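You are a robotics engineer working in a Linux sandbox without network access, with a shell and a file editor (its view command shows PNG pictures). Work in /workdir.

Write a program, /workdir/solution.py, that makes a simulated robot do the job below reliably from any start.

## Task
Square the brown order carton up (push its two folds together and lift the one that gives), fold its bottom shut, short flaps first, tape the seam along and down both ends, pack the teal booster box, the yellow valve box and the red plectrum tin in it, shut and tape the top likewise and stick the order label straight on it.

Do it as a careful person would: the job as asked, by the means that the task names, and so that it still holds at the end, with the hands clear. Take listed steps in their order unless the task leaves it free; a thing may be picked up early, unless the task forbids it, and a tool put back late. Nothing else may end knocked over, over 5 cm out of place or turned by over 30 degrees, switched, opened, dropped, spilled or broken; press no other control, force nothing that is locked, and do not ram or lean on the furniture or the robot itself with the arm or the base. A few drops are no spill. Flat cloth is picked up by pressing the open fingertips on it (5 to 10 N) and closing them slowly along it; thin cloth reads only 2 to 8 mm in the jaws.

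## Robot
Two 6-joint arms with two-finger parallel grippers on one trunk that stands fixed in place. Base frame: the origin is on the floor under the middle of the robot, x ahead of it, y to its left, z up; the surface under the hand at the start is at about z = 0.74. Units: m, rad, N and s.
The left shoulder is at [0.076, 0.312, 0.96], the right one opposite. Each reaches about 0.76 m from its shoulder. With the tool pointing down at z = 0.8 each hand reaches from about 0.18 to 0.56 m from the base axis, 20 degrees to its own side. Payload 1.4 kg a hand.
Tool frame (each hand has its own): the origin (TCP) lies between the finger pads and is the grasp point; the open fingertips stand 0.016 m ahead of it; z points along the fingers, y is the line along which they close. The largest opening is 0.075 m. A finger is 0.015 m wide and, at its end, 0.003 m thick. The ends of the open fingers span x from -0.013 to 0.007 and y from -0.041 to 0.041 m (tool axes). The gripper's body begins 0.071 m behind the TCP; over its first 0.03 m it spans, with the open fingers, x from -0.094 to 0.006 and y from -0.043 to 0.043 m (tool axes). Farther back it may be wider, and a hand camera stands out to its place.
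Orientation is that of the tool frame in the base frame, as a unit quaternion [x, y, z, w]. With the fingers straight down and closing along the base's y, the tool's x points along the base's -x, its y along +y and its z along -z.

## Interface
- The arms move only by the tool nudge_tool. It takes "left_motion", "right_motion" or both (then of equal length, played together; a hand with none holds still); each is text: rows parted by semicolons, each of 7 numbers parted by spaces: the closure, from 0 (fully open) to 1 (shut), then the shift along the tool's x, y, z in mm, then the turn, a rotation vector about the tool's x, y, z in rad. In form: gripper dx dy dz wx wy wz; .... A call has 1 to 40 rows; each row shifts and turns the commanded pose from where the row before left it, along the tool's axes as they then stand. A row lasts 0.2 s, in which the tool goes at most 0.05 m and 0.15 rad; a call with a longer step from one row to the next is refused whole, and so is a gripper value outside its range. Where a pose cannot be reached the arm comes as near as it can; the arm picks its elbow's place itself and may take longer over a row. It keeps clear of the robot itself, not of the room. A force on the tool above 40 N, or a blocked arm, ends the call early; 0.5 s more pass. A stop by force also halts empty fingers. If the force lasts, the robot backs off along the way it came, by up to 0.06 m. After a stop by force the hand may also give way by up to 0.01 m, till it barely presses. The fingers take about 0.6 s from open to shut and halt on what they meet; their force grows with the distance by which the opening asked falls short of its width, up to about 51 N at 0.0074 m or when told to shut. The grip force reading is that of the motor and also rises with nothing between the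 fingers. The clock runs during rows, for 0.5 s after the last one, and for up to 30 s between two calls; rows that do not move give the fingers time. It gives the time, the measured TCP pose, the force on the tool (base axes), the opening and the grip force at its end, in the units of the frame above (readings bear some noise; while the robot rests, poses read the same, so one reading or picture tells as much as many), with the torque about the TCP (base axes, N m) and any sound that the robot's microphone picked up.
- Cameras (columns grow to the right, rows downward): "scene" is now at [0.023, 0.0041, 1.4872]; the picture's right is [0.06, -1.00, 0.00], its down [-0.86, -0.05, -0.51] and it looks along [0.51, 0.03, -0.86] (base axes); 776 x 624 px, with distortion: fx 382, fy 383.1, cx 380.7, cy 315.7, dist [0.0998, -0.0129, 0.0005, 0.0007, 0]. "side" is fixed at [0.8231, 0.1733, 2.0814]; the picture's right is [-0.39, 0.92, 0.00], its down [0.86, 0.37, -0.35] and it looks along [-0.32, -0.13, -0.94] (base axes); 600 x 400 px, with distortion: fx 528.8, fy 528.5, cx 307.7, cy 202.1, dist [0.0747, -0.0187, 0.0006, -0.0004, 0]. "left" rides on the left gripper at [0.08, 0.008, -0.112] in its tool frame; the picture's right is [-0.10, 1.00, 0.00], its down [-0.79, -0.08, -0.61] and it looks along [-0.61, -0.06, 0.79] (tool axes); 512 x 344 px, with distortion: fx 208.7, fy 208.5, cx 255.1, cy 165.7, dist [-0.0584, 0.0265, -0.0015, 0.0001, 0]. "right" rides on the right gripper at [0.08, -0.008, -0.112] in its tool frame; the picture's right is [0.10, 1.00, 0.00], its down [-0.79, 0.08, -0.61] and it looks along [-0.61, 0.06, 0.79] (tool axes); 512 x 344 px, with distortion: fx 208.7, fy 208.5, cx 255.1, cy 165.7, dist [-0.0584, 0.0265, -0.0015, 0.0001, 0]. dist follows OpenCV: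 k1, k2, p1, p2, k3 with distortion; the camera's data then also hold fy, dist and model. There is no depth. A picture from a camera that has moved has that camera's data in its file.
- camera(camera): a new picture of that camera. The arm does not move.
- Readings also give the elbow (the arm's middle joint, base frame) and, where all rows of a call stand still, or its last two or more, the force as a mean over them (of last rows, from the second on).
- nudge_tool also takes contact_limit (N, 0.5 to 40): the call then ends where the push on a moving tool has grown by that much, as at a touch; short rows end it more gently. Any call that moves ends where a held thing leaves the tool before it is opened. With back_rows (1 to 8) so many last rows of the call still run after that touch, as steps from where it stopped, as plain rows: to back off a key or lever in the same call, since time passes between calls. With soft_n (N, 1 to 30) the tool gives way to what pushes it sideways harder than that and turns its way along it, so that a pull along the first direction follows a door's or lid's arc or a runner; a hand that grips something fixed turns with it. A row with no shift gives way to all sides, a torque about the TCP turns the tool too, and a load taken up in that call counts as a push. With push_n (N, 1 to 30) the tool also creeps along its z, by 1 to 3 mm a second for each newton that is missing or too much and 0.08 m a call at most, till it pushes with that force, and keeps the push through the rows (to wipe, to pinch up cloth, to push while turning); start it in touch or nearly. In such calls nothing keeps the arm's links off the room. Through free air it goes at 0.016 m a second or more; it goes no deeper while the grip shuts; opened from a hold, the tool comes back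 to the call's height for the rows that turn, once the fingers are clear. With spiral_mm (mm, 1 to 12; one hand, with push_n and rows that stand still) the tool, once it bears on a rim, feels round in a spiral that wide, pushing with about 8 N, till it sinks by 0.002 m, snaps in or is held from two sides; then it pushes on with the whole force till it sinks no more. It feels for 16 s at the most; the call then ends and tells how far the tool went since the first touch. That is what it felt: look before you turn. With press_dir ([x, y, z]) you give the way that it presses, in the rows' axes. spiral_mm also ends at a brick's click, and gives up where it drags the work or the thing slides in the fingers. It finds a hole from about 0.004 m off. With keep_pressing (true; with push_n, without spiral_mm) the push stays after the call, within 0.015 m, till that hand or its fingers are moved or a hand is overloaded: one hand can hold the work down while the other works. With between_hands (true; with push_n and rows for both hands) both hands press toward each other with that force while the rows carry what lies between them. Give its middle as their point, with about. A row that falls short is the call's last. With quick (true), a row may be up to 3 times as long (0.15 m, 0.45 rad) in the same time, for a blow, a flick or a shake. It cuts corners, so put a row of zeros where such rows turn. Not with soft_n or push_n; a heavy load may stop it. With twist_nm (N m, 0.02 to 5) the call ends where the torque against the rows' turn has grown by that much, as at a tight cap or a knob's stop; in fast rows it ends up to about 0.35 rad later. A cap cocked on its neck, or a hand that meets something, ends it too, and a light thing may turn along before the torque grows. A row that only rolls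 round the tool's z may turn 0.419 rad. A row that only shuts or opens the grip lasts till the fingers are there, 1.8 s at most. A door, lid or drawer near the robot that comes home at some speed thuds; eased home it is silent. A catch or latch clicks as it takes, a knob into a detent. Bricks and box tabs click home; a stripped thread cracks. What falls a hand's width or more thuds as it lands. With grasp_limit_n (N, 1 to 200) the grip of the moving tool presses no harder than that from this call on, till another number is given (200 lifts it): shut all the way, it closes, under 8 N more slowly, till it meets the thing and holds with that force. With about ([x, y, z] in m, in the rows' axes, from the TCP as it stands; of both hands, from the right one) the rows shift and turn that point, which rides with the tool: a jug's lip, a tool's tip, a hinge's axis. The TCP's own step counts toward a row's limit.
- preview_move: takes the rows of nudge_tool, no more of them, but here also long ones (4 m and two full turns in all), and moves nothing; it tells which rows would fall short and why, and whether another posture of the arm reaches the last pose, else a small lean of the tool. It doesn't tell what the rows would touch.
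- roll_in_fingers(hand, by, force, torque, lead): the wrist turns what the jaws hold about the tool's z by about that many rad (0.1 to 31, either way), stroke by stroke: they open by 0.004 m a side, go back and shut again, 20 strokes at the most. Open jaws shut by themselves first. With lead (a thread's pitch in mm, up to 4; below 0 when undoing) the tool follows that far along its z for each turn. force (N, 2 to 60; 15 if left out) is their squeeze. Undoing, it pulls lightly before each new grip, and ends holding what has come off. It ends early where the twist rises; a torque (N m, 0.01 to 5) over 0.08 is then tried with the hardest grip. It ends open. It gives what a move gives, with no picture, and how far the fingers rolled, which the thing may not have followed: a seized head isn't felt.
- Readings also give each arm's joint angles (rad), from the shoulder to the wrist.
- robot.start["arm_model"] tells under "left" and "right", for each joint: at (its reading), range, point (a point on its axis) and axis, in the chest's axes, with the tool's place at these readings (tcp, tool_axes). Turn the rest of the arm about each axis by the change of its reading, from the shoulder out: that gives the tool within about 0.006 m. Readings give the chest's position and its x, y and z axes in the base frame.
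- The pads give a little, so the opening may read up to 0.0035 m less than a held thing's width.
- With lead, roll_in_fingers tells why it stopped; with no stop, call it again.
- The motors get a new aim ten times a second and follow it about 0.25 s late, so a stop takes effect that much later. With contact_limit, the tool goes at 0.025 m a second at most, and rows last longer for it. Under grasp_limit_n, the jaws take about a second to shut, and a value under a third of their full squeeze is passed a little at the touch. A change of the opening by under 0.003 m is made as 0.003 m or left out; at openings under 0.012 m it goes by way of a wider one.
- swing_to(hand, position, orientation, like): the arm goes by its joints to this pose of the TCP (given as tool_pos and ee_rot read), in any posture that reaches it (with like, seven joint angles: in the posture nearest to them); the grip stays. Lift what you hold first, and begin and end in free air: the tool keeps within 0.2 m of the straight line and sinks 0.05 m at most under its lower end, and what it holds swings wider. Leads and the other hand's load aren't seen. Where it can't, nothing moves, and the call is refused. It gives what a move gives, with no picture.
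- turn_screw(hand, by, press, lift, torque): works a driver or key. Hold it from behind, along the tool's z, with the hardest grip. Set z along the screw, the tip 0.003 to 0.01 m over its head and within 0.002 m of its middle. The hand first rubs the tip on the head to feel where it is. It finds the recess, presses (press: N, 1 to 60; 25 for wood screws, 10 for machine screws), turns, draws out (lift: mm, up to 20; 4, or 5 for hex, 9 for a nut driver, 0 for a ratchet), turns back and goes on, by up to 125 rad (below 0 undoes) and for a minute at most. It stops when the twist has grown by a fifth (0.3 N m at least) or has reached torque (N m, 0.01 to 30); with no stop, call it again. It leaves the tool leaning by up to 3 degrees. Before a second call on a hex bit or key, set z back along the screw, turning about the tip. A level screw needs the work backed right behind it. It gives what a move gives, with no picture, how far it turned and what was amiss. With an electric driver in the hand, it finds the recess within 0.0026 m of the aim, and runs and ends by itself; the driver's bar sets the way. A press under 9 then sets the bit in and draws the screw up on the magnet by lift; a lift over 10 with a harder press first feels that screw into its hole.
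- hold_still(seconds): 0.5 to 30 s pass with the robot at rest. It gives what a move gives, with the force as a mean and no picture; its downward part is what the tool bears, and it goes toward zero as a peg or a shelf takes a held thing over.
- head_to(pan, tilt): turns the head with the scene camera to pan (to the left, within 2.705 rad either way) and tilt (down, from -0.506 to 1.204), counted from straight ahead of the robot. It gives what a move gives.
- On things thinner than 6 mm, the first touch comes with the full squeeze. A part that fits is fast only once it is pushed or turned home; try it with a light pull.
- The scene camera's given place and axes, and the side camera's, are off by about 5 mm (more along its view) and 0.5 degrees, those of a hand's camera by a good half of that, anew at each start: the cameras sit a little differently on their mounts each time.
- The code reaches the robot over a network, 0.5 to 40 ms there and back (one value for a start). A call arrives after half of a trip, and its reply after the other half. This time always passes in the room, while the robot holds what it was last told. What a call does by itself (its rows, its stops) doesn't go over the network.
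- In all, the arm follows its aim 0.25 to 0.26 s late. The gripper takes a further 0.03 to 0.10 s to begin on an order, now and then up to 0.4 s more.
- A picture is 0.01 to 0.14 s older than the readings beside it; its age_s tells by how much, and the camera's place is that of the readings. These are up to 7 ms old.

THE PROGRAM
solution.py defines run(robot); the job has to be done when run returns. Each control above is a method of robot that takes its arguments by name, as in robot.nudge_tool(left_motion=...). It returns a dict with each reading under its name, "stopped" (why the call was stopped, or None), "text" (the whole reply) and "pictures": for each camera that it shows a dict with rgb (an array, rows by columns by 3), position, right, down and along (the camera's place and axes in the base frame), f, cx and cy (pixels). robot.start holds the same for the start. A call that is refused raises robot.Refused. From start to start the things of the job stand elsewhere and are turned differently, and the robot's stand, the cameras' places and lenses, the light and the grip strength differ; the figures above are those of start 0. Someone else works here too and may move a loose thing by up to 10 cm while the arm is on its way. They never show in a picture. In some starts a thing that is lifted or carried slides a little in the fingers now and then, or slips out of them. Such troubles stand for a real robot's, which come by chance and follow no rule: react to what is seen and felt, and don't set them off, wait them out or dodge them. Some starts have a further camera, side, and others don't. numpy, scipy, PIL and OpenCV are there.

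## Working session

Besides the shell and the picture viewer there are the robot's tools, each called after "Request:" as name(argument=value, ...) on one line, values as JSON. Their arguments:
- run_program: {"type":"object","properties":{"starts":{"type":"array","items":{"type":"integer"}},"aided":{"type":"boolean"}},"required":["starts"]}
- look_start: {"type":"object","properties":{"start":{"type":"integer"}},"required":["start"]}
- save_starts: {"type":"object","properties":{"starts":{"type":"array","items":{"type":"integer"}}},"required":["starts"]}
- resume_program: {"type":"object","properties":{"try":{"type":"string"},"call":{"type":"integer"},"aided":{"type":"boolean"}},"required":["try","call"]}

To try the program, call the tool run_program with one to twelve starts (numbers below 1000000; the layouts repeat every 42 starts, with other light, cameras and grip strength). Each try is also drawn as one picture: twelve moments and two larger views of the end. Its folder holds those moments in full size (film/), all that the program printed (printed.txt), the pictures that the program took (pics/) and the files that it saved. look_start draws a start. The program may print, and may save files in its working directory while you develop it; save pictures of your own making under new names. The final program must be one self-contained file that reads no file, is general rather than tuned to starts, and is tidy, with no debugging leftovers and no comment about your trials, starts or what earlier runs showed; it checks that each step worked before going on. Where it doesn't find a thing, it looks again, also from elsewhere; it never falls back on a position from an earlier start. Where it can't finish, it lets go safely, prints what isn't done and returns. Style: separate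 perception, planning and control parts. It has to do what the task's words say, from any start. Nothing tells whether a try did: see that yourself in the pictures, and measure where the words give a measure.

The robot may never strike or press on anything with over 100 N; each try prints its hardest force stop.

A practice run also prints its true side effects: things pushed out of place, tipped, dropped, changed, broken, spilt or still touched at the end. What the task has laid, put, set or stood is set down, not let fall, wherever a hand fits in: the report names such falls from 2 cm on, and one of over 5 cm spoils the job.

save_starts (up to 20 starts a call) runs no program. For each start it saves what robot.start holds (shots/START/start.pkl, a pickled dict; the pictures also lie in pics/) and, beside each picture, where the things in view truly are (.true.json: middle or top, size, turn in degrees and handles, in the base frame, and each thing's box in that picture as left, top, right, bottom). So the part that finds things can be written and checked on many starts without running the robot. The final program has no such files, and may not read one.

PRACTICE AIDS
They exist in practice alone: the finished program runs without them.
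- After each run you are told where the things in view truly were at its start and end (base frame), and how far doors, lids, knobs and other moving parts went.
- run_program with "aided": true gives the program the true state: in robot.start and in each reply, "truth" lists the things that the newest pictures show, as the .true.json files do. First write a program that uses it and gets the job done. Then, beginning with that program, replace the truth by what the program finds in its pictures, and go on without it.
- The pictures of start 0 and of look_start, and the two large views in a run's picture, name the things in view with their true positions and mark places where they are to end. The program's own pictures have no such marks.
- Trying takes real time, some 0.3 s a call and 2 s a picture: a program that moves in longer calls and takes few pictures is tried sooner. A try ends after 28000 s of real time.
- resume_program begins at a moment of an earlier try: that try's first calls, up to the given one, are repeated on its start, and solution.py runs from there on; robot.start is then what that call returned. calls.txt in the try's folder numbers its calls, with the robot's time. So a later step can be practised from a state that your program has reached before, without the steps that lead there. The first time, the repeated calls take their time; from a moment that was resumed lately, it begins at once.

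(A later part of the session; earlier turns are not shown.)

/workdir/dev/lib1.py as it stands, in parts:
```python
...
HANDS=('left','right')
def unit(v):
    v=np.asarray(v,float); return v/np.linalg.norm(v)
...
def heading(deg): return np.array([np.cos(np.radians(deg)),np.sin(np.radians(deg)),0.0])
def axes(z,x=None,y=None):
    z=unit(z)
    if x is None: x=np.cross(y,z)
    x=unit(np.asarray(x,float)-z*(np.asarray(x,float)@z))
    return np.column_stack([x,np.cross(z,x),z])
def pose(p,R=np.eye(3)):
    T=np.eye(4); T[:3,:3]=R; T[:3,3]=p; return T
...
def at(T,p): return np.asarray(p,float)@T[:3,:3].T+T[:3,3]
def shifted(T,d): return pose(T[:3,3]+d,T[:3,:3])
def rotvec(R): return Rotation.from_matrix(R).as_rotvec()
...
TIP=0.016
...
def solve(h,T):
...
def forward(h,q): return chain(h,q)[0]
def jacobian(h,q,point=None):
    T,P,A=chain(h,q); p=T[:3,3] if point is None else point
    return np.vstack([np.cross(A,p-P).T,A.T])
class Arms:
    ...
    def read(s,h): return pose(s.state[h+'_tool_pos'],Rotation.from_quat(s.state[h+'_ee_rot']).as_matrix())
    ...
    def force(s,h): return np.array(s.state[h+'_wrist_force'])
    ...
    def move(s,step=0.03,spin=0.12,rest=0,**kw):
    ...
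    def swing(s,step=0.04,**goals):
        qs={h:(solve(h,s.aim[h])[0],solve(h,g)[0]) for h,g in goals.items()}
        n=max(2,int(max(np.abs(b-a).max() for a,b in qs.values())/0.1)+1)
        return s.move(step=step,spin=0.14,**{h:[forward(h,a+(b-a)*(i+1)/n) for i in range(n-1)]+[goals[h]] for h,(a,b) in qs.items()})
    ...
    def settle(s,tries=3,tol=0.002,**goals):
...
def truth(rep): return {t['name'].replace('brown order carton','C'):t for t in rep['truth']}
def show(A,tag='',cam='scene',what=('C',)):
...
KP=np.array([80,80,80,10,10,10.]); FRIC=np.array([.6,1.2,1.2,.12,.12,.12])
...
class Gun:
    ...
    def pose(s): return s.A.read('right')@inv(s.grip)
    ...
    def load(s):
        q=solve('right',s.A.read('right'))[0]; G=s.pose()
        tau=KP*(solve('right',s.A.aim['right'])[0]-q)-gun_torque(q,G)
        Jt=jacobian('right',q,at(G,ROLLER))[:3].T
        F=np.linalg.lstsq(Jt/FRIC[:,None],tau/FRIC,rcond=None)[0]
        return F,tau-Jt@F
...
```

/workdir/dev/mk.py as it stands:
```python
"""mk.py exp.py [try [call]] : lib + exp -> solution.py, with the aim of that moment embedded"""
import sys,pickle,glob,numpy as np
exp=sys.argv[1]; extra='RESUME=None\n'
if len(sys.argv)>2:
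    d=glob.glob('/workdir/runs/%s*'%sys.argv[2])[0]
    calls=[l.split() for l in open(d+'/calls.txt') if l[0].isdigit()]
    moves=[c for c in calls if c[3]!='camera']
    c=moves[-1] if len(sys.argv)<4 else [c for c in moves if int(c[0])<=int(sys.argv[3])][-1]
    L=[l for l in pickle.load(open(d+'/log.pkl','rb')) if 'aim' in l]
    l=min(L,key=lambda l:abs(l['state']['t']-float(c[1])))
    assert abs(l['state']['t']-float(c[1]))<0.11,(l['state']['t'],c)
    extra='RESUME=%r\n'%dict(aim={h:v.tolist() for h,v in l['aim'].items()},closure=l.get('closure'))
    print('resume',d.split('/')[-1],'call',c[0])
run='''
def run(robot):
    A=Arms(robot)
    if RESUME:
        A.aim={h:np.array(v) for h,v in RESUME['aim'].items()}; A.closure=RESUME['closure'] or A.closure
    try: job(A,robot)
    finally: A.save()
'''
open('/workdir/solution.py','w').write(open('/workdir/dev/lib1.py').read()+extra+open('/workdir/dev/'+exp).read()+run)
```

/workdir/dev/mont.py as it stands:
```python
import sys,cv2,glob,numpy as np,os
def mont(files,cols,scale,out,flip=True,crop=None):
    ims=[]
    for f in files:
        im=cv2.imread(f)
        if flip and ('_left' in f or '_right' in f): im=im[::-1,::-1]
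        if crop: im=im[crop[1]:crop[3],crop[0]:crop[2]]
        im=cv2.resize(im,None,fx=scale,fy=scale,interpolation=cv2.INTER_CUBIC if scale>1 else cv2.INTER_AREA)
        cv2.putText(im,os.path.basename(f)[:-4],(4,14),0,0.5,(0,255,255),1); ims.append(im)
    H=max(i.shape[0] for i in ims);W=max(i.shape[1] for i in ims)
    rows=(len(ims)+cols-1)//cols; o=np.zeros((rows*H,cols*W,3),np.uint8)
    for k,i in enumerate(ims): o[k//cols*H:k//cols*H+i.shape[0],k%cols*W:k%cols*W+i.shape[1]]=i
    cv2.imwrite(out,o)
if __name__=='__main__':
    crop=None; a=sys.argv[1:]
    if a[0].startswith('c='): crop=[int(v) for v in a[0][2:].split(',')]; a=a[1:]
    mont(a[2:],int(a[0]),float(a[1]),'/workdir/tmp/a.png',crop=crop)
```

```bash
cd /workdir; cat dev/e1.py | cut -c1-220; cat runs/009_start8/printed.txt | cut -c1-200 | tail -22
```

```text
def run(robot):
    b=Bot(robot)
    K={h:Kin(robot.start['arm_model'][h]) for h in ('left','right')}
    T=truth(robot.start); c=np.array(T['C']['centre']); a=np.radians(T['C']['yaw'])
    u=np.array([np.cos(a),np.sin(a),0]); z=np.array([0,0,1.]); v=np.cross(z,u); c[2]=0.74
    P=lambda a,b_,c_: c+a*u+b_*v+c_*z
    def tool(lean): return frame(np.sin(np.radians(lean))*u-np.cos(np.radians(lean))*z,x=-v)
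    tip=lambda p,R: p-0.016*R[:,2]
    RL=tool(25); RR=tool(-30)
    b.move('left',tip(P(-0.125,0,0.06),RL),RL,g=1)
    b.move('right',tip(P(0.285,0,0.06),RR),RR,g=1)
    for h,uu,R in (('left',-0.122,RL),('right',0.28,RR)):
        b.settle(h,tip(P(uu,0,0.02),R),R)
        r=b.move(h,b.cmd[h][0]-0.04*z,R,step=0.004,contact_limit=5)
        print(h,b.pose(h)[0]+0.016*b.pose(h)[1][:,2]-c, r[h+'_wrist_force'])
        b.cmd[h]=b.pose(h)
        b.pic(h)
    show(b,'start')
    b.move('left',b.cmd['left'][0]-0.004*z+0.01*u)
    p0=b.cmd['right'][0]
    for du,dz in ((-0.015,0),(-0.03,0),(-0.04,0.005)):
        b.move('right',p0+du*u+dz*z,step=0.005); show(b,str(du))
    for th in (20,35,50,70,90):
        t=np.radians(th)
        b.move('right',tip(P(0.113+0.125*np.cos(t),0,0.125*np.sin(t)),RR),RR,step=0.01); show(b,str(th))
    b.move('right',tip(P(0.22,0,0.125),RR),RR,step=0.01); show(b,'rel')
    robot.hold_still(seconds=5); show(b,'rel5')

    t=np.radians(115)
    b.move('right',tip(P(0.113+0.125*np.cos(t),0,0.125*np.sin(t)),RR),RR,step=0.01); show(b,'115')
    b.move('right',tip(P(0.22,0,0.125),RR),RR,step=0.01); show(b,'rel')
    robot.hold_still(seconds=10); show(b,'rel10')
move left [0.4616 0.2181 0.725 ] err [ 6.26    0.4391 28.2176] [ 0.0419 -1.2559  0.161 ] F [-0.6, 0.9, 0.7] t 9.7 stopped in row 11 (left hand): the force on the tool changed by as much as was asked; 
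left [ 0.0032  0.1217 -0.0013] [-0.6, 0.9, 0.7]
move right [ 0.4666 -0.1929  0.7239] err [ 0.6     1.48   37.5533] [ 0.1583 -1.6988  0.1383] F [0.2, 0.1, 0.8] t 14.4 stopped in row 9 (right hand): the force on the tool changed by as much as was ask
right [ 0.0026 -0.2734  0.0077] [0.2, 0.1, 0.8]
start t 14.4 C [0.465, 0.09, 0.742] -90.0 0 {'left wall': 2.0, 'right wall': 2.0, 'left t': 0.0, 'left b': 0.0, 'right b': -0.0, 'back wall': 178.0, 'front t': 0.0, 'back t': 0.0} FL [0.5, 1.4, 0.2] F
-0.015 t 16.3 C [0.465, 0.09, 0.742] -90.0 0 {'right wall': 2.0, 'left wall': 2.0, 'back wall': 178.0, 'right b': -0.0, 'left t': 0.0, 'left b': 0.0, 'back t': 0.0, 'back b': 0.0} FL [2.2, 3.9, 2.1] F
-0.03 t 17.6 C [0.465, 0.1, 0.742] -90.0 0 {'left wall': 2.0, 'right wall': 2.0, 'left t': 0.0, 'back wall': 178.0, 'left b': 0.0, 'right b': -0.0, 'back t': 0.0, 'front t': 0.0} FL [1.2, 3.5, 2.6] FR
-0.04 t 18.8 C [0.465, 0.101, 0.743] -90.0 1 {'left wall': 2.0, 'right wall': 2.0, 'left t': 0.0, 'back wall': 178.0, 'left b': 0.0, 'right b': -0.0, 'back t': 0.0, 'front t': 0.0} FL [2.3, 2.6, 2.0] 
20 t 20.1 C [0.463, 0.101, 0.747] -91.0 2 {'left wall': 2.0, 'right wall': 2.0, 'left t': 0.0, 'left b': 0.0, 'back wall': 178.0, 'right b': -0.0, 'back t': 0.0, 'front t': 0.0} FL [1.8, 2.8, 3.1] FR 
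35 t 21.5 C [0.463, 0.101, 0.755] -91.0 6 {'left wall': 2.0, 'right wall': 2.0, 'left t': 0.0, 'left b': 0.0, 'back wall': 178.0, 'right b': -0.0, 'front t': 0.0, 'back t': 0.0, 'front b': 0.0} FL [1.
50 t 22.8 C [0.464, 0.102, 0.761] -91.0 9 {'left wall': 2.0, 'right wall': 2.0, 'left t': 0.0, 'left b': 0.0, 'back wall': 178.0, 'right b': -0.0, 'front t': 0.0, 'back t': 0.0, 'front b': 0.0} FL [2.
70 t 24.4 C [0.465, 0.102, 0.743] -91.0 1 {'left wall': 40.8, 'right wall': 40.8, 'left t': 0.0, 'left b': 0.0, 'back wall': 139.2, 'right b': -0.0, 'back t': 0.0, 'front t': 0.7, 'front b': 0.0} FL [
90 t 25.9 C [0.465, 0.101, 0.744] -90.0 1 {'left wall': 73.0, 'right wall': 73.0, 'left t': 0.0, 'left b': 0.0, 'back wall': 107.0, 'right t': -0.0, 'right b': -0.0, 'back t': 0.0, 'front t': 0.7} FL 
rel t 28.7 C [0.464, 0.102, 0.742] -91.0 0 {'left wall': 24.8, 'right wall': 24.8, 'left t': 0.0, 'left b': 0.0, 'back wall': 155.2, 'right b': -0.0, 'back t': 0.0, 'front t': 0.7, 'front b': 0.0} FL 
rel5 t 28.7 C [0.464, 0.102, 0.742] -91.0 0 {'left wall': 24.8, 'right wall': 24.8, 'left t': 0.0, 'left b': 0.0, 'back wall': 155.2, 'right b': -0.0, 'back t': 0.0, 'front t': 0.7, 'front b': 0.0} FL
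115 t 38.2 C [0.464, 0.102, 0.742] -91.0 0 {'left wall': 24.8, 'back wall': 155.2, 'left t': 0.0, 'back t': 0.0, 'left b': 0.0, 'back b': 0.0, 'right wall': 24.8, 'front t': 0.7, 'front b': 0.0} FL [1
rel t 42.1 C [0.464, 0.102, 0.742] -91.0 0 {'left wall': 24.8, 'right wall': 24.8, 'left t': 0.0, 'left b': 0.0, 'back wall': 155.2, 'right b': -0.0, 'back t': 0.0, 'front t': 0.7, 'front b': 0.0} FL 
rel10 t 42.1 C [0.464, 0.102, 0.742] -91.0 0 {'left wall': 24.7, 'right wall': 24.7, 'left t': 0.0, 'left b': 0.0, 'back wall': 155.3, 'right b': -0.0, 'back t': 0.0, 'front t': 0.7, 'front b': 0.0} F
```

```bash
cd /workdir; python3 - <<'E'
import pickle
exec(open('dev/lib1.py').read())
for f in ('013','016'):
  for l in pickle.load(open('runs/%s_start8/log.pkl'%f,'rb')):
    if 'aim' not in l: continue
    s=l['state']; T=pose(s['right_tool_pos'],Rotation.from_quat(s['right_ee_rot']).as_matrix()); a=l['aim']['right']
    print(f,l['tag'],s['t'],(a[:3,3]-T[:3,3])*1000,np.degrees(rotvec(a[:3,:3]@T[:3,:3].T)),solve('right',a)[0]-solve('right',T)[0])
E
cat > dev/e8.py <<'E'
def carton(T):
    c=np.array(T['C']['centre']); c[2]=0.74; return c,heading(T['C']['yaw'])
def tool(u,lean):
    return axes(np.sin(np.radians(lean))*u-np.cos(np.radians(lean))*Z,x=-np.cross(Z,u))
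def tip(A,h): return at(A.read(h),[-0.003,0,TIP])
def TP(p,R): return pose(p-R@[-0.003,0,TIP],R)
def job(A,robot):
    c,u=carton(truth(robot.start)); P=lambda a,z: c+a*u+z*Z
    A.closure.update(left=1,right=1)
    RL,RR=tool(u,25),tool(u,-28)
    A.swing(left=TP(P(-0.125,0.08),RL),right=TP(P(0.28,0.08),RR))
    G=dict(left=TP(P(-0.125,0.02),RL),right=TP(P(0.278,0.02),RR)); A.move(**G); A.settle(**G)
    A.move(step=0.01,**{h:shifted(A.aim[h],-0.028*Z) for h in HANDS})
    print('down',tip(A,'left')-c,tip(A,'right')-c,A.force('left'),A.force('right'))
    def state(tag):
        T=show(A,tag); print('    tips',tip(A,'left'),tip(A,'right'),'lag',*[(A.aim[h]-A.read(h))[:3,3] for h in HANDS]); return T
    def arc(th): return 0.113+0.125*np.cos(np.radians(th)),0.125*np.sin(np.radians(th))
    A.move(step=0.008,left=TP(P(-0.085,-0.004),RL),right=TP(P(0.235,-0.004),RR)); state('squeeze')
    for th,sh,ll in ((25,0.0,25),(45,0.015,25),(65,0.035,30),(85,0.05,35),(100,0.06,38),(110,0.06,38)):
        a,z=arc(th)
        A.move(step=0.01,left=TP(P(-0.085+sh,-0.002),tool(u,ll)),right=TP(P(a-0.012+sh,z),RR)); state(str(th))
    A.move(step=0.015,left=TP(P(-0.05,0.005),tool(u,38)),right=TP(P(0.31,0.11),RR)); T=state('rel')
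E
python3 dev/mk.py e8.py
```

```text
013 ok 61.7 [ -3.5  -1.7 -16.3] [-0.404  0.659  0.048] [-0.     0.022  0.042 -0.048 -0.    -0.004]
013 ok 63.2 [-13.6  -5.8 -33.7] [-1.778  4.215  0.142] [-0.001  0.036  0.061 -0.016 -0.003 -0.003]
013 ok 64.8 [-28.1 -12.4 -57. ] [-3.718 10.269 -0.341] [-0.003  0.047  0.084  0.049 -0.     0.014]
013 ok 66.8 [-34.54  -13.918 -53.1  ] [-3.748 13.644 -0.882] [0.007 0.009 0.084 0.091 0.002 0.083]
013 ok 68.7 [-34.481 -16.535 -52.1  ] [-4.757 14.407 -1.018] [ 0.017 -0.016  0.077  0.126  0.008  0.113]
013 ok 72.3 [ 7.019  3.365 15.4  ] [ 1.939  0.558 -0.458] [-0.019  0.021 -0.046 -0.005 -0.023  0.031]
016 ok 61.9 [11.203  7.705 42.1  ] [ 3.028 -8.416  0.731] [ 0.007 -0.036 -0.039 -0.071 -0.002 -0.014]
016 ok 65.6 [11.203  7.505 41.5  ] [ 3.149 -8.316  0.741] [ 0.006 -0.035 -0.036 -0.075 -0.004 -0.012]
016 ok 67.6 [12.87  10.645 43.274] [ 4.914 -7.544  0.044] [ 0.002 -0.003 -0.055 -0.076  0.01  -0.037]
016 ok 68.9 [12.092 10.2   34.696] [ 5.592 -8.184  0.34 ] [ 0.001 -0.006 -0.003 -0.141  0.005 -0.038]
016 ok 69.7 [10.984 10.362 36.546] [ 5.723 -8.295  0.586] [ 0.001 -0.007 -0.005 -0.14   0.    -0.039]
016 ok 70.6 [ 9.919  9.112 34.593] [ 5.393 -7.934  0.728] [-0.    -0.008 -0.003 -0.132 -0.004 -0.04 ]
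016 ok 71.4 [ 6.078  6.679 22.588] [ 3.424 -5.298  0.794] [ 0.001 -0.006 -0.003 -0.082 -0.006 -0.031]
016 ok 72.1 [ 4.38   5.253 17.358] [ 2.348 -3.848  0.887] [-0.    -0.006 -0.008 -0.048 -0.009 -0.027]
016 ok 73.7 [-13.319 -11.72  -40.342] [-5.53   7.083 -0.271] [-0.     0.028  0.015  0.099 -0.004  0.023]
016 ok 74.4 [-15.632 -14.288 -48.354] [-6.556  8.585 -0.687] [0.    0.036 0.018 0.114 0.    0.033]
016 ok 75.3 [-18.378 -12.887 -38.314] [-5.378  7.744 -0.798] [0.008 0.01  0.034 0.094 0.006 0.046]
016 ok 76.6 [-32.72  -27.955 -71.412] [-10.669  15.089  -1.892] [ 0.006  0.036  0.044  0.187 -0.     0.095]
016 stop 78.2 [0. 0. 0.] [0. 0. 0.] [0. 0. 0. 0. 0. 0.]
016 ok 79.8 [-18.967 -19.272 -46.523] [-7.326  9.01  -1.48 ] [0.006 0.014 0.036 0.12  0.01  0.063]
016 ok 81.1 [-4.868 -3.202 -1.01 ] [-0.076  0.978 -0.721] [ 0.008 -0.017  0.021 -0.001  0.015  0.021]
016 ok 82.9 [11.075 12.208 53.022] [ 7.269 -6.599 -0.657] [ 0.005 -0.045 -0.037 -0.079  0.026 -0.021]
```

Request:
run_program(starts=[8], aided=true)

```text
start 8: the program ran to its end; ended at 20 s after 22 calls; force stops 0; side effects: none; picture: runs/018_start8/film.png
truly, at the start (base frame, m): brown order carton middle [0.465, 0.09, 0.742], turned -90.0 degrees; teal booster box middle [0.403, 0.35, 0.765], turned -90.0 degrees; brown order carton inside top [0.42, 0.09, 0.818], turned -90.0 degrees; yellow valve box middle [0.486, 0.35, 0.764], turned -90.0 degrees; red plectrum tin middle [0.568, 0.35, 0.755], turned -90.0 degrees; order label middle [0.669, -0.15, 0.815], turned -90.0 degrees; brown order carton back bottom flap middle [0.376, -0.06, 0.751], turned to 0.0 degrees (shut 90.0, open 0.0); brown order carton front bottom flap middle [0.376, 0.09, 0.742], turned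 to 0.0 degrees (shut 90.0, open 0.0); brown order carton left bottom flap middle [0.38, 0.125, 0.748], turned to 0.0 degrees (shut 90.0, open 0.0); brown order carton back wall middle [0.465, -0.06, 0.751], turned to 178.0 degrees (shut 90.0, open 0.0); order tray middle [0.485, 0.35, 0.746], turned -90.0 degrees; brown order carton left wall middle [0.465, 0.125, 0.748], turned to 2.0 degrees (shut 90.0, open 0.0); brown order carton back top flap middle [0.554, -0.06, 0.751], turned to 0.0 degrees (shut 90.0, open 0.0); brown order carton left top flap middle [0.55, 0.125, 0.748], turned to 0.0 degrees (shut 90.0, open 0.0); brown order carton front top flap middle [0.554, 0.09, 0.742], turned to 0.0 degrees (shut 90.0, open 0.0); red tape gun middle [0.496, -0.3, 0.769], turned 0.0 degrees
truly, at the end (base frame, m): brown order carton middle [0.47, 0.039, 0.742], turned -90.0 degrees; teal booster box middle [0.403, 0.35, 0.765], turned -90.0 degrees; brown order carton inside top [0.425, 0.04, 0.818], turned -90.0 degrees; yellow valve box middle [0.486, 0.35, 0.764], turned -90.0 degrees; red plectrum tin middle [0.568, 0.35, 0.755], turned -90.0 degrees; order label middle [0.669, -0.15, 0.815], turned -90.0 degrees; brown order carton left wall middle [0.47, 0.075, 0.748], turned to 2.0 degrees (shut 90.0, open 0.0); brown order carton left bottom flap middle [0.385, 0.075, 0.749], turned to -1.2 degrees (shut 90.0, open 0.0); brown order carton left top flap middle [0.555, 0.074, 0.748], turned to 0.1 degrees (shut 90.0, open 0.0); red tape gun middle [0.496, -0.299, 0.769], turned 0.0 degrees; brown order carton right wall middle [0.469, -0.146, 0.744], turned to 2.0 degrees (shut 90.0, open 0.0); brown order carton front bottom flap middle [0.381, 0.04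, 0.743], turned to 1.2 degrees (shut 90.0, open 0.0); brown order carton front top flap middle [0.558, 0.039, 0.742], turned to 0.0 degrees (shut 90.0, open 0.0); brown order carton back wall middle [0.469, -0.111, 0.751], turned to 178.0 degrees (shut 90.0, open 0.0); brown order carton right bottom flap middle [0.384, -0.145, 0.744], turned to -0.1 degrees (shut 90.0, open 0.0); brown order carton right top flap middle [0.554, -0.146, 0.744], turned to 0.1 degrees (shut 90.0, open 0.0)
truly, parts that move: brown order carton back bottom flap turns from 90 (shut) to 0 (open) degrees: 0 at the start, 0 to 0.2 on the way, 0.2 at the end; brown order carton front bottom flap turns from 90 (shut) to 0 (open) degrees: 0 at the start, 0 to 1.2 on the way, 1.2 at the end; brown order carton left bottom flap turns from 90 (shut) to 0 (open) degrees: 0 at the start, -1.2 to 0 on the way, -1.2 at the end; brown order carton back wall turns from 90 (shut) to 0 (open) degrees: 178 at the start, 178 to 178 on the way, 178 at the end; brown order carton left wall turns from 90 (shut) to 0 (open) degrees: 2 at the start, 2 to 2 on the way, 2 at the end; brown order carton back top flap turns from 90 (shut) to 0 (open) degrees: 0 at the start, 0 to 0.3 on the way, 0.3 at the end; brown order carton left top flap turns from 90 (shut) to 0 (open) degrees: 0 at the start, 0 to 0.1 on the way, 0.1 at the end; brown order carton front top flap turns from 90 (shut) to 0 (open) degrees: 0 at the start, 0 to 0 on the way, 0 at the end
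down [-0.001  0.125 -0.002] [ 0.001 -0.269  0.003] [-4.1 -0.2  4.8] [-4.4  0.3  6.9]
squeeze t 8.6 C [0.465, 0.086, 0.742] -90.0 0  FL [5.4, 6.2, 3.2] FR [1.2, -8.2, 5.0]
    tips [0.466 0.194 0.739] [ 0.467 -0.169  0.741] lag [-0.001 -0.019 -0.003] [-0.002  0.024 -0.005]
25 t 10.6 C [0.463, 0.086, 0.749] -91.0 4  FL [0.0, 5.7, 2.3] FR [-0.5, -8.7, -3.2]
    tips [0.466 0.195 0.739] [ 0.46  -0.167  0.765] lag [-0.001 -0.019 -0.001] [0.005 0.041 0.026]
45 t 12.0 C [0.463, 0.088, 0.76] -91.0 10  FL [1.1, 8.8, 4.3] FR [-1.3, -11.3, -1.7]
    tips [0.466 0.194 0.739] [ 0.462 -0.162  0.805] lag [-0.001 -0.033 -0.001] [0.003 0.046 0.023]
65 t 13.1 C [0.464, 0.089, 0.768] -91.0 14  FL [0.2, 13.4, 6.0] FR [0.4, -12.5, -1.0]
    tips [0.466 0.193 0.739] [ 0.464 -0.156  0.831] lag [-0.001 -0.05  -0.002] [0.001 0.055 0.021]
85 t 14.3 C [0.465, 0.09, 0.771] -90.0 16  FL [3.2, 15.5, 9.8] FR [-1.2, -18.0, 1.4]
    tips [0.466 0.192 0.739] [ 0.466 -0.151  0.842] lag [-0.001 -0.064 -0.002] [-0.001  0.076  0.021]
100 t 15.4 C [0.467, 0.091, 0.774] -89.0 17  FL [-0.8, 17.1, 12.4] FR [-5.7, -21.5, 3.4]
    tips [0.466 0.191 0.738] [ 0.472 -0.147  0.85 ] lag [-0.001 -0.073 -0.003] [-0.007  0.094  0.012]
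110 t 16.6 C [0.47, 0.091, 0.775] -87.0 17  FL [-2.0, 18.2, 10.8] FR [-7.9, -25.6, 5.5]
    tips [0.466 0.191 0.738] [ 0.483 -0.144  0.853] lag [-0.001 -0.073 -0.003] [-0.017  0.111  0.003]
rel t 19.8 C [0.47, 0.039, 0.742] -90.0 0  FL [-1.1, 0.7, 1.9] FR [2.5, 0.5, -1.2]
    tips [0.472 0.145 0.75 ] [ 0.465 -0.22   0.841] lag [-0.006 -0.004 -0.005] [-0.     0.     0.009]
```

```bash
cd /workdir; grep -E "^(-0|20|35|50|70|90|move)" runs/009_start8/printed.txt | sed -e "s/{.*}//" | cut -c1-170; python3 dev/mont.py c=300,230,560,430 4 1.8 $(ls runs/018_start8/pics/*_scene.png | sed -n 2,5p) $(ls runs/009_start8/pics/*_scene.png | sed -n 7,10p)
```

```text
move left [0.4616 0.2181 0.725 ] err [ 6.26    0.4391 28.2176] [ 0.0419 -1.2559  0.161 ] F [-0.6, 0.9, 0.7] t 9.7 stopped in row 11 (left hand): the force on the tool cha
move right [ 0.4666 -0.1929  0.7239] err [ 0.6     1.48   37.5533] [ 0.1583 -1.6988  0.1383] F [0.2, 0.1, 0.8] t 14.4 stopped in row 9 (right hand): the force on the tool
-0.015 t 16.3 C [0.465, 0.09, 0.742] -90.0 0  FL [2.2, 3.9, 2.1] FR [-0.8, -1.1, 0.4]
-0.03 t 17.6 C [0.465, 0.1, 0.742] -90.0 0  FL [1.2, 3.5, 2.6] FR [2.0, -2.3, 1.0]
-0.04 t 18.8 C [0.465, 0.101, 0.743] -90.0 1  FL [2.3, 2.6, 2.0] FR [0.3, -3.6, -0.2]
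20 t 20.1 C [0.463, 0.101, 0.747] -91.0 2  FL [1.8, 2.8, 3.1] FR [0.3, -3.8, -3.2]
35 t 21.5 C [0.463, 0.101, 0.755] -91.0 6  FL [1.0, 2.6, 1.0] FR [-0.7, -6.0, -3.8]
50 t 22.8 C [0.464, 0.102, 0.761] -91.0 9  FL [2.2, 2.9, 2.9] FR [-0.4, -10.1, -2.0]
70 t 24.4 C [0.465, 0.102, 0.743] -91.0 1  FL [1.4, 3.9, 1.7] FR [-1.0, -9.4, 1.8]
90 t 25.9 C [0.465, 0.101, 0.744] -90.0 1  FL [1.1, 3.5, 3.7] FR [-0.5, -7.4, 10.0]
```

View /workdir/tmp/a.png

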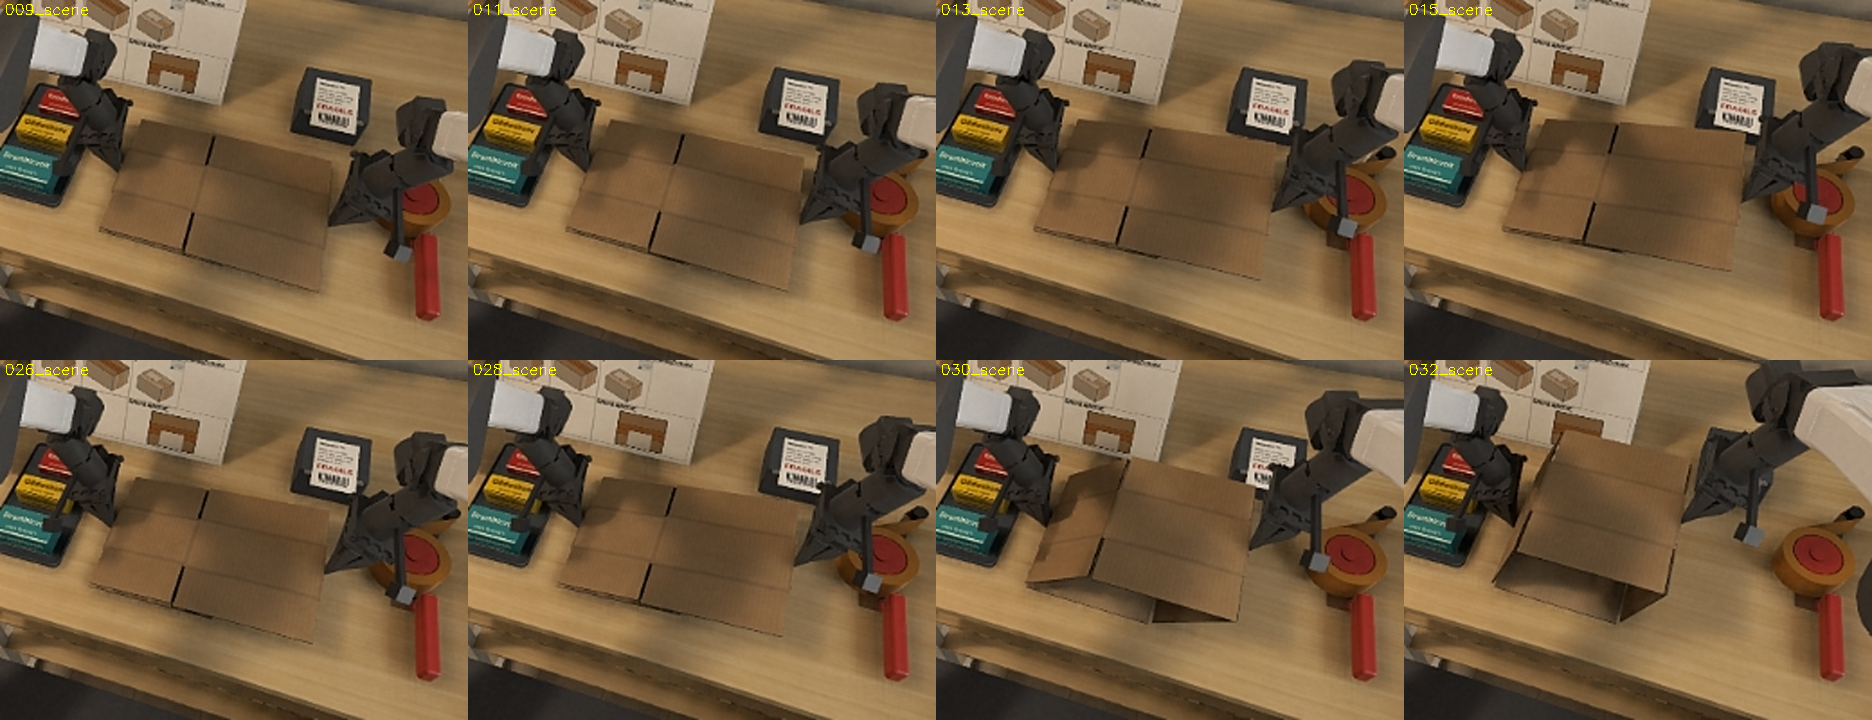

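```bash
cd /workdir; cat >> dev/lib1.py <<'E'
NAIL=np.array([-0.003,0,TIP])
def tip(A,h): return at(A.read(h),NAIL)
def TP(p,R): return pose(p-R@NAIL,R)
def bearing(h,G,F,point=None):
    q=solve(h,G)[0]
    return forward(h,q+jacobian(h,q,at(G,NAIL) if point is None else point)[:3].T@F/KP)
def carton(T):
    c=np.array(T['C']['centre']); c[2]=0.74; return c,heading(T['C']['yaw'])
def tool(u,lean):
    return axes(np.sin(np.radians(lean))*u-np.cos(np.radians(lean))*Z,x=-np.cross(Z,u))
E
cat > dev/e8.py <<'E'
def job(A,robot):
    c,u=carton(truth(robot.start)); P=lambda a,z: c+a*u+z*Z
    A.closure.update(left=1,right=1)
    RL,RR=tool(u,33),tool(u,-10)
    A.swing(left=TP(P(-0.125,0.08),RL),right=TP(P(0.28,0.08),RR))
    G=dict(left=TP(P(-0.122,0.02),RL),right=TP(P(0.278,0.02),RR)); A.move(**G); A.settle(**G)
    A.move(step=0.01,**{h:shifted(A.aim[h],-0.028*Z) for h in HANDS})
    def state(tag):
        T=show(A,tag); print('    tips',tip(A,'left'),tip(A,'right'),'lean',[round(np.degrees(np.arcsin(A.read(h)[:3,2]@u))) for h in HANDS]); return T
    state('down'); zl,zr=[tip(A,h)[2]-0.74 for h in HANDS]
    for F,dz in ((3,0),(6,0.004),(9,0.008),(12,0.012),(15,0.015),(18,0.015)):
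        A.move(step=0.008,left=bearing('left',TP(P(-0.108,zl),RL),F*u-3*Z),right=bearing('right',TP(P(0.258,zr+dz),RR),-F*u))
        T=state(str(F))
        if T['C left wall']['now']>10: break
E
python3 dev/mk.py e8.py
```

```text
(no output)
```

Request:
run_program(starts=[8], aided=true)

```text
start 8: the program ran to its end; ended at 14 s after 18 calls; force stops 0; side effects: mo carton is still touched; mo carton right is still touched; picture: runs/019_start8/film.png
truly, at the start (base frame, m): brown order carton middle [0.465, 0.09, 0.742], turned -90.0 degrees; teal booster box middle [0.403, 0.35, 0.765], turned -90.0 degrees; brown order carton inside top [0.42, 0.09, 0.818], turned -90.0 degrees; yellow valve box middle [0.486, 0.35, 0.764], turned -90.0 degrees; red plectrum tin middle [0.568, 0.35, 0.755], turned -90.0 degrees; order label middle [0.669, -0.15, 0.815], turned -90.0 degrees; brown order carton back bottom flap middle [0.376, -0.06, 0.751], turned to 0.0 degrees (shut 90.0, open 0.0); brown order carton front bottom flap middle [0.376, 0.09, 0.742], turned to 0.0 degrees (shut 90.0, open 0.0); brown order carton left bottom flap middle [0.38, 0.125, 0.748], turned to 0.0 degrees (shut 90.0, open 0.0); brown order carton back wall middle [0.465, -0.06, 0.751], turned to 178.0 degrees (shut 90.0, open 0.0); order tray middle [0.485, 0.35, 0.746], turned -90.0 degrees; brown order carton left wall middle [0.465, 0.125, 0.748], turned to 2.0 degrees (shut 90.0, open 0.0); brown order carton back top flap middle [0.554, -0.06, 0.751], turned to 0.0 degrees (shut 90.0, open 0.0); brown order carton left top flap middle [0.55, 0.125, 0.748], turned to 0.0 degrees (shut 90.0, open 0.0); brown order carton front top flap middle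 [0.554, 0.09, 0.742], turned to 0.0 degrees (shut 90.0, open 0.0); red tape gun middle [0.496, -0.3, 0.769], turned 0.0 degrees
truly, at the end (base frame, m): brown order carton middle [0.465, 0.097, 0.744], turned -90.0 degrees; teal booster box middle [0.403, 0.35, 0.765], turned -90.0 degrees; brown order carton inside top [0.42, 0.098, 0.82], turned -90.0 degrees; yellow valve box middle [0.486, 0.35, 0.764], turned -90.0 degrees; red plectrum tin middle [0.568, 0.35, 0.755], turned -90.0 degrees; order label middle [0.669, -0.15, 0.815], turned -90.0 degrees; brown order carton right wall middle [0.463, -0.088, 0.749], turned to 2.0 degrees (shut 90.0, open 0.0); brown order carton left wall middle [0.465, 0.132, 0.749], turned to 2.0 degrees (shut 90.0, open 0.0); brown order carton right bottom flap middle [0.378, -0.087, 0.749], turned to -0.0 degrees (shut 90.0, open 0.0); brown order carton back wall middle [0.464, -0.053, 0.755], turned to 178.0 degrees (shut 90.0, open 0.0); brown order carton left bottom flap middle [0.38, 0.133, 0.749], turned to 0.0 degrees (shut 90.0, open 0.0); brown order carton left top flap middle [0.55, 0.131, 0.749], turned to 0.0 degrees (shut 90.0, open 0.0); order tray middle [0.485, 0.35, 0.746], turned -90.0 degrees; red tape gun middle [0.496, -0.3, 0.769], turned 0.0 degrees; brown order carton back bottom flap middle [0.375, -0.052, 0.755], turned to 0.0 degrees (shut 90.0, open 0.0); brown order carton front bottom flap middle [0.376, 0.098, 0.744], turned to 0.0 degrees (shut 90.0, open 0.0)
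truly, parts that move: brown order carton back bottom flap turns from 90 (shut) to 0 (open) degrees: 0 at the start, 0 to 0 on the way, 0 at the end; brown order carton front bottom flap turns from 90 (shut) to 0 (open) degrees: 0 at the start, 0 to 0 on the way, 0 at the end; brown order carton left bottom flap turns from 90 (shut) to 0 (open) degrees: 0 at the start, 0 to 0 on the way, 0 at the end; brown order carton back wall turns from 90 (shut) to 0 (open) degrees: 178 at the start, 178 to 178 on the way, 178 at the end; brown order carton left wall turns from 90 (shut) to 0 (open) degrees: 2 at the start, 2 to 2 on the way, 2 at the end; brown order carton back top flap turns from 90 (shut) to 0 (open) degrees: 0 at the start, 0 to 0 on the way, 0 at the end; brown order carton left top flap turns from 90 (shut) to 0 (open) degrees: 0 at the start, 0 to 0 on the way, 0 at the end; brown order carton front top flap turns from 90 (shut) to 0 (open) degrees: 0 at the start, 0 to 0 on the way, 0 at the end
down t 6.1 C [0.465, 0.09, 0.742] -90.0 0  FL [-4.9, 0.6, 5.6] FR [-3.6, -1.9, 6.6]
    tips [0.463 0.211 0.738] [ 0.465 -0.188  0.739] lean [33, -10]
3 t 7.7 C [0.465, 0.098, 0.742] -90.0 0  FL [5.1, 6.9, 2.4] FR [-7.4, -2.6, 1.5]
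    tips [0.463 0.207 0.739] [ 0.463 -0.159  0.743] lean [33, -12]
6 t 8.8 C [0.465, 0.098, 0.742] -90.0 0  FL [4.8, 10.4, 3.8] FR [-6.8, -5.2, -0.6]
    tips [0.463 0.205 0.739] [ 0.464 -0.158  0.744] lean [33, -12]
9 t 10.0 C [0.465, 0.099, 0.742] -90.0 0  FL [4.2, 13.1, 3.3] FR [-6.5, -7.1, -0.2]
    tips [0.463 0.205 0.739] [ 0.464 -0.156  0.747] lean [33, -12]
12 t 11.1 C [0.465, 0.098, 0.743] -90.0 1  FL [3.5, 15.2, 4.8] FR [-3.9, -12.1, -1.8]
    tips [0.463 0.204 0.739] [ 0.464 -0.155  0.748] lean [34, -12]
15 t 12.5 C [0.465, 0.097, 0.743] -90.0 1  FL [4.2, 17.6, 4.1] FR [-3.3, -13.3, -2.3]
    tips [0.463 0.202 0.74 ] [ 0.461 -0.155  0.751] lean [34, -12]
18 t 13.7 C [0.465, 0.097, 0.744] -90.0 1  FL [3.6, 19.8, 3.6] FR [-1.5, -16.3, -1.7]
    tips [0.463 0.2   0.74 ] [ 0.461 -0.154  0.751] lean [34, -13]
```

```bash
cd /workdir; cat > dev/e9.py <<'E'
def job(A,robot):
    c,u=np.array([0.465,0.09,0.74]),heading(-90); P=lambda a,z: c+a*u+z*Z
    def state(tag):
        T=show(A,tag); print('    tips',tip(A,'left'),tip(A,'right'),'lean',[round(np.degrees(np.arcsin(A.read(h)[:3,2]@u))) for h in HANDS]); return T
    for F,dz,lr in ((22,0.015,10),(26,0.015,10),(20,0.03,10),(20,0.05,10),(20,0.07,10),(20,0.07,20),(20,0.07,30),(20,0.07,38),(20,0.03,38)):
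        d=unit(0.37*u+dz*Z)
        A.move(step=0.008,left=bearing('left',TP(P(-0.108,-0.002),tool(u,33)),F*u-3*Z),right=bearing('right',TP(P(0.252,dz),tool(u,-lr)),-F*d))
        T=state('%s %s %s'%(F,dz,lr))
        if T['C left wall']['now']>10: break
E
python3 dev/mk.py e9.py 019
```

```text
resume 019_start8 call 17
```

Request:
resume_program(try="019_start8", call=17, aided=true)

```text
start 8: the program ran to its end; ended at 24 s after 18 calls; force stops 0; side effects: mo carton is still touched; mo carton right is still touched; picture: runs/020_start8/film.png
truly, at the start (base frame, m): brown order carton middle [0.465, 0.09, 0.742], turned -90.0 degrees; teal booster box middle [0.403, 0.35, 0.765], turned -90.0 degrees; brown order carton inside top [0.42, 0.09, 0.818], turned -90.0 degrees; yellow valve box middle [0.486, 0.35, 0.764], turned -90.0 degrees; red plectrum tin middle [0.568, 0.35, 0.755], turned -90.0 degrees; order label middle [0.669, -0.15, 0.815], turned -90.0 degrees; brown order carton back bottom flap middle [0.376, -0.06, 0.751], turned to 0.0 degrees (shut 90.0, open 0.0); brown order carton front bottom flap middle [0.376, 0.09, 0.742], turned to 0.0 degrees (shut 90.0, open 0.0); brown order carton left bottom flap middle [0.38, 0.125, 0.748], turned to 0.0 degrees (shut 90.0, open 0.0); brown order carton back wall middle [0.465, -0.06, 0.751], turned to 178.0 degrees (shut 90.0, open 0.0); order tray middle [0.485, 0.35, 0.746], turned -90.0 degrees; brown order carton left wall middle [0.465, 0.125, 0.748], turned to 2.0 degrees (shut 90.0, open 0.0); brown order carton back top flap middle [0.554, -0.06, 0.751], turned to 0.0 degrees (shut 90.0, open 0.0); brown order carton left top flap middle [0.55, 0.125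, 0.748], turned to 0.0 degrees (shut 90.0, open 0.0); brown order carton front top flap middle [0.554, 0.09, 0.742], turned to 0.0 degrees (shut 90.0, open 0.0); red tape gun middle [0.496, -0.3, 0.769], turned 0.0 degrees
truly, at the end (base frame, m): brown order carton middle [0.466, 0.092, 0.751], turned -90.0 degrees; teal booster box middle [0.403, 0.35, 0.765], turned -90.0 degrees; brown order carton inside top [0.422, 0.099, 0.828], turned -90.0 degrees; yellow valve box middle [0.486, 0.35, 0.764], turned -90.0 degrees; red plectrum tin middle [0.568, 0.35, 0.755], turned -90.0 degrees; order label middle [0.669, -0.15, 0.815], turned -90.0 degrees; brown order carton left wall middle [0.466, 0.128, 0.755], turned to 2.0 degrees (shut 90.0, open 0.0); brown order carton right wall middle [0.466, -0.092, 0.77], turned to 2.0 degrees (shut 90.0, open 0.0); brown order carton left bottom flap middle [0.381, 0.128, 0.755], turned to 0.0 degrees (shut 90.0, open 0.0); brown order carton right bottom flap middle [0.381, -0.092, 0.77], turned to -0.0 degrees (shut 90.0, open 0.0); brown order carton back wall middle [0.466, -0.056, 0.773], turned to 178.0 degrees (shut 90.0, open 0.0); brown order carton left top flap middle [0.551, 0.128, 0.755], turned to 0.0 degrees (shut 90.0, open 0.0); red tape gun middle [0.496, -0.3, 0.769], turned 0.0 degrees; order tray middle [0.485, 0.35, 0.746], turned -90.0 degrees; brown order carton front bottom flap middle [0.377, 0.092, 0.751], turned to 0.0 degrees (shut 90.0, open 0.0); brown order carton back bottom flap middle [0.377, -0.056, 0.773], turned to 0.0 degrees (shut 90.0, open 0.0)
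truly, parts that move: brown order carton back bottom flap turns from 90 (shut) to 0 (open) degrees: 0 at the start, 0 to 0 on the way, 0 at the end; brown order carton front bottom flap turns from 90 (shut) to 0 (open) degrees: 0 at the start, 0 to 0 on the way, 0 at the end; brown order carton left bottom flap turns from 90 (shut) to 0 (open) degrees: 0 at the start, 0 to 0 on the way, 0 at the end; brown order carton back wall turns from 90 (shut) to 0 (open) degrees: 178 at the start, 178 to 178 on the way, 178 at the end; brown order carton left wall turns from 90 (shut) to 0 (open) degrees: 2 at the start, 2 to 2 on the way, 2 at the end; brown order carton back top flap turns from 90 (shut) to 0 (open) degrees: 0 at the start, 0 to 0 on the way, 0 at the end; brown order carton left top flap turns from 90 (shut) to 0 (open) degrees: 0 at the start, 0 to 0 on the way, 0 at the end; brown order carton front top flap turns from 90 (shut) to 0 (open) degrees: 0 at the start, 0 to 0 on the way, 0 at the end
22 0.015 10 t 15.0 C [0.465, 0.097, 0.744] -90.0 1  FL [5.5, 23.3, 2.8] FR [-2.8, -23.1, -0.1]
    tips [0.463 0.199 0.74 ] [ 0.461 -0.152  0.751] lean [34, -13]
26 0.015 10 t 16.2 C [0.465, 0.097, 0.744] -90.0 1  FL [2.9, 27.3, 3.3] FR [-2.8, -25.3, -0.2]
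    tips [0.463 0.198 0.74 ] [ 0.461 -0.151  0.751] lean [34, -13]
20 0.03 10 t 17.5 C [0.465, 0.096, 0.744] -90.0 1  FL [3.8, 20.9, 3.0] FR [-1.1, -19.3, -3.3]
    tips [0.463 0.199 0.74 ] [ 0.461 -0.153  0.755] lean [34, -12]
20 0.05 10 t 18.5 C [0.465, 0.096, 0.749] -91.0 4  FL [2.4, 21.2, 2.8] FR [-0.5, -18.0, -2.3]
    tips [0.464 0.199 0.74 ] [ 0.46  -0.154  0.771] lean [34, -12]
20 0.07 10 t 19.4 C [0.465, 0.096, 0.755] -91.0 7  FL [3.4, 20.6, 3.3] FR [-0.2, -18.1, -1.6]
    tips [0.464 0.198 0.74 ] [ 0.46  -0.152  0.791] lean [34, -12]
20 0.07 20 t 20.4 C [0.464, 0.093, 0.757] -91.0 8  FL [2.5, 19.5, 2.1] FR [8.6, -14.1, 0.1]
    tips [0.464 0.196 0.74 ] [ 0.457 -0.155  0.796] lean [34, -18]
20 0.07 30 t 21.4 C [0.464, 0.093, 0.757] -91.0 8  FL [3.7, 19.5, 3.2] FR [7.7, -15.4, 0.8]
    tips [0.464 0.195 0.74 ] [ 0.455 -0.156  0.795] lean [34, -28]
20 0.07 38 t 22.3 C [0.464, 0.093, 0.76] -91.0 9  FL [3.1, 18.7, 1.8] FR [4.7, -15.3, 2.3]
    tips [0.464 0.195 0.74 ] [ 0.456 -0.156  0.804] lean [34, -36]
20 0.03 38 t 23.7 C [0.466, 0.092, 0.751] -90.0 5  FL [3.0, 20.2, 3.1] FR [-0.5, -18.6, 3.0]
    tips [0.464 0.195 0.74 ] [ 0.463 -0.158  0.775] lean [34, -36]
```

```bash
cd /workdir; cat > dev/e9.py <<'E'
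def job(A,robot):
    c,u=np.array([0.465,0.09,0.74]),heading(-90); P=lambda a,z: c+a*u+z*Z
    def state(tag):
        T=show(A,tag); print('    tips',tip(A,'left'),tip(A,'right'),'lean',[round(np.degrees(np.arcsin(A.read(h)[:3,2]@u))) for h in HANDS]); return T
    RL,RR=tool(u,28),tool(u,-30)
    for dz in (0.010,0.007,0.004):
        G=TP(P(0.272,dz),RR)
        A.move(step=0.015,left=TP(P(-0.115,-0.006),RL),right=TP(P(0.28,0.03),RR)); A.move(right=G); A.settle(right=G,tol=0.001)
        off=A.aim['right'][2,3]-A.read('right')[2,3]
        for F,up in ((4,0),(9,0.008),(14,0.02)):
            A.move(step=0.008,left=bearing('left',TP(P(-0.112,-0.002),RL),F*u-3*Z),right=bearing('right',TP(P(0.252,dz+off+up),RR),-F*u))
            T=state('%s %s'%(dz,F))
            if T['C left wall']['now']>10: return
E
python3 dev/mk.py e9.py 019 5
```

```text
resume 019_start8 call 5
```

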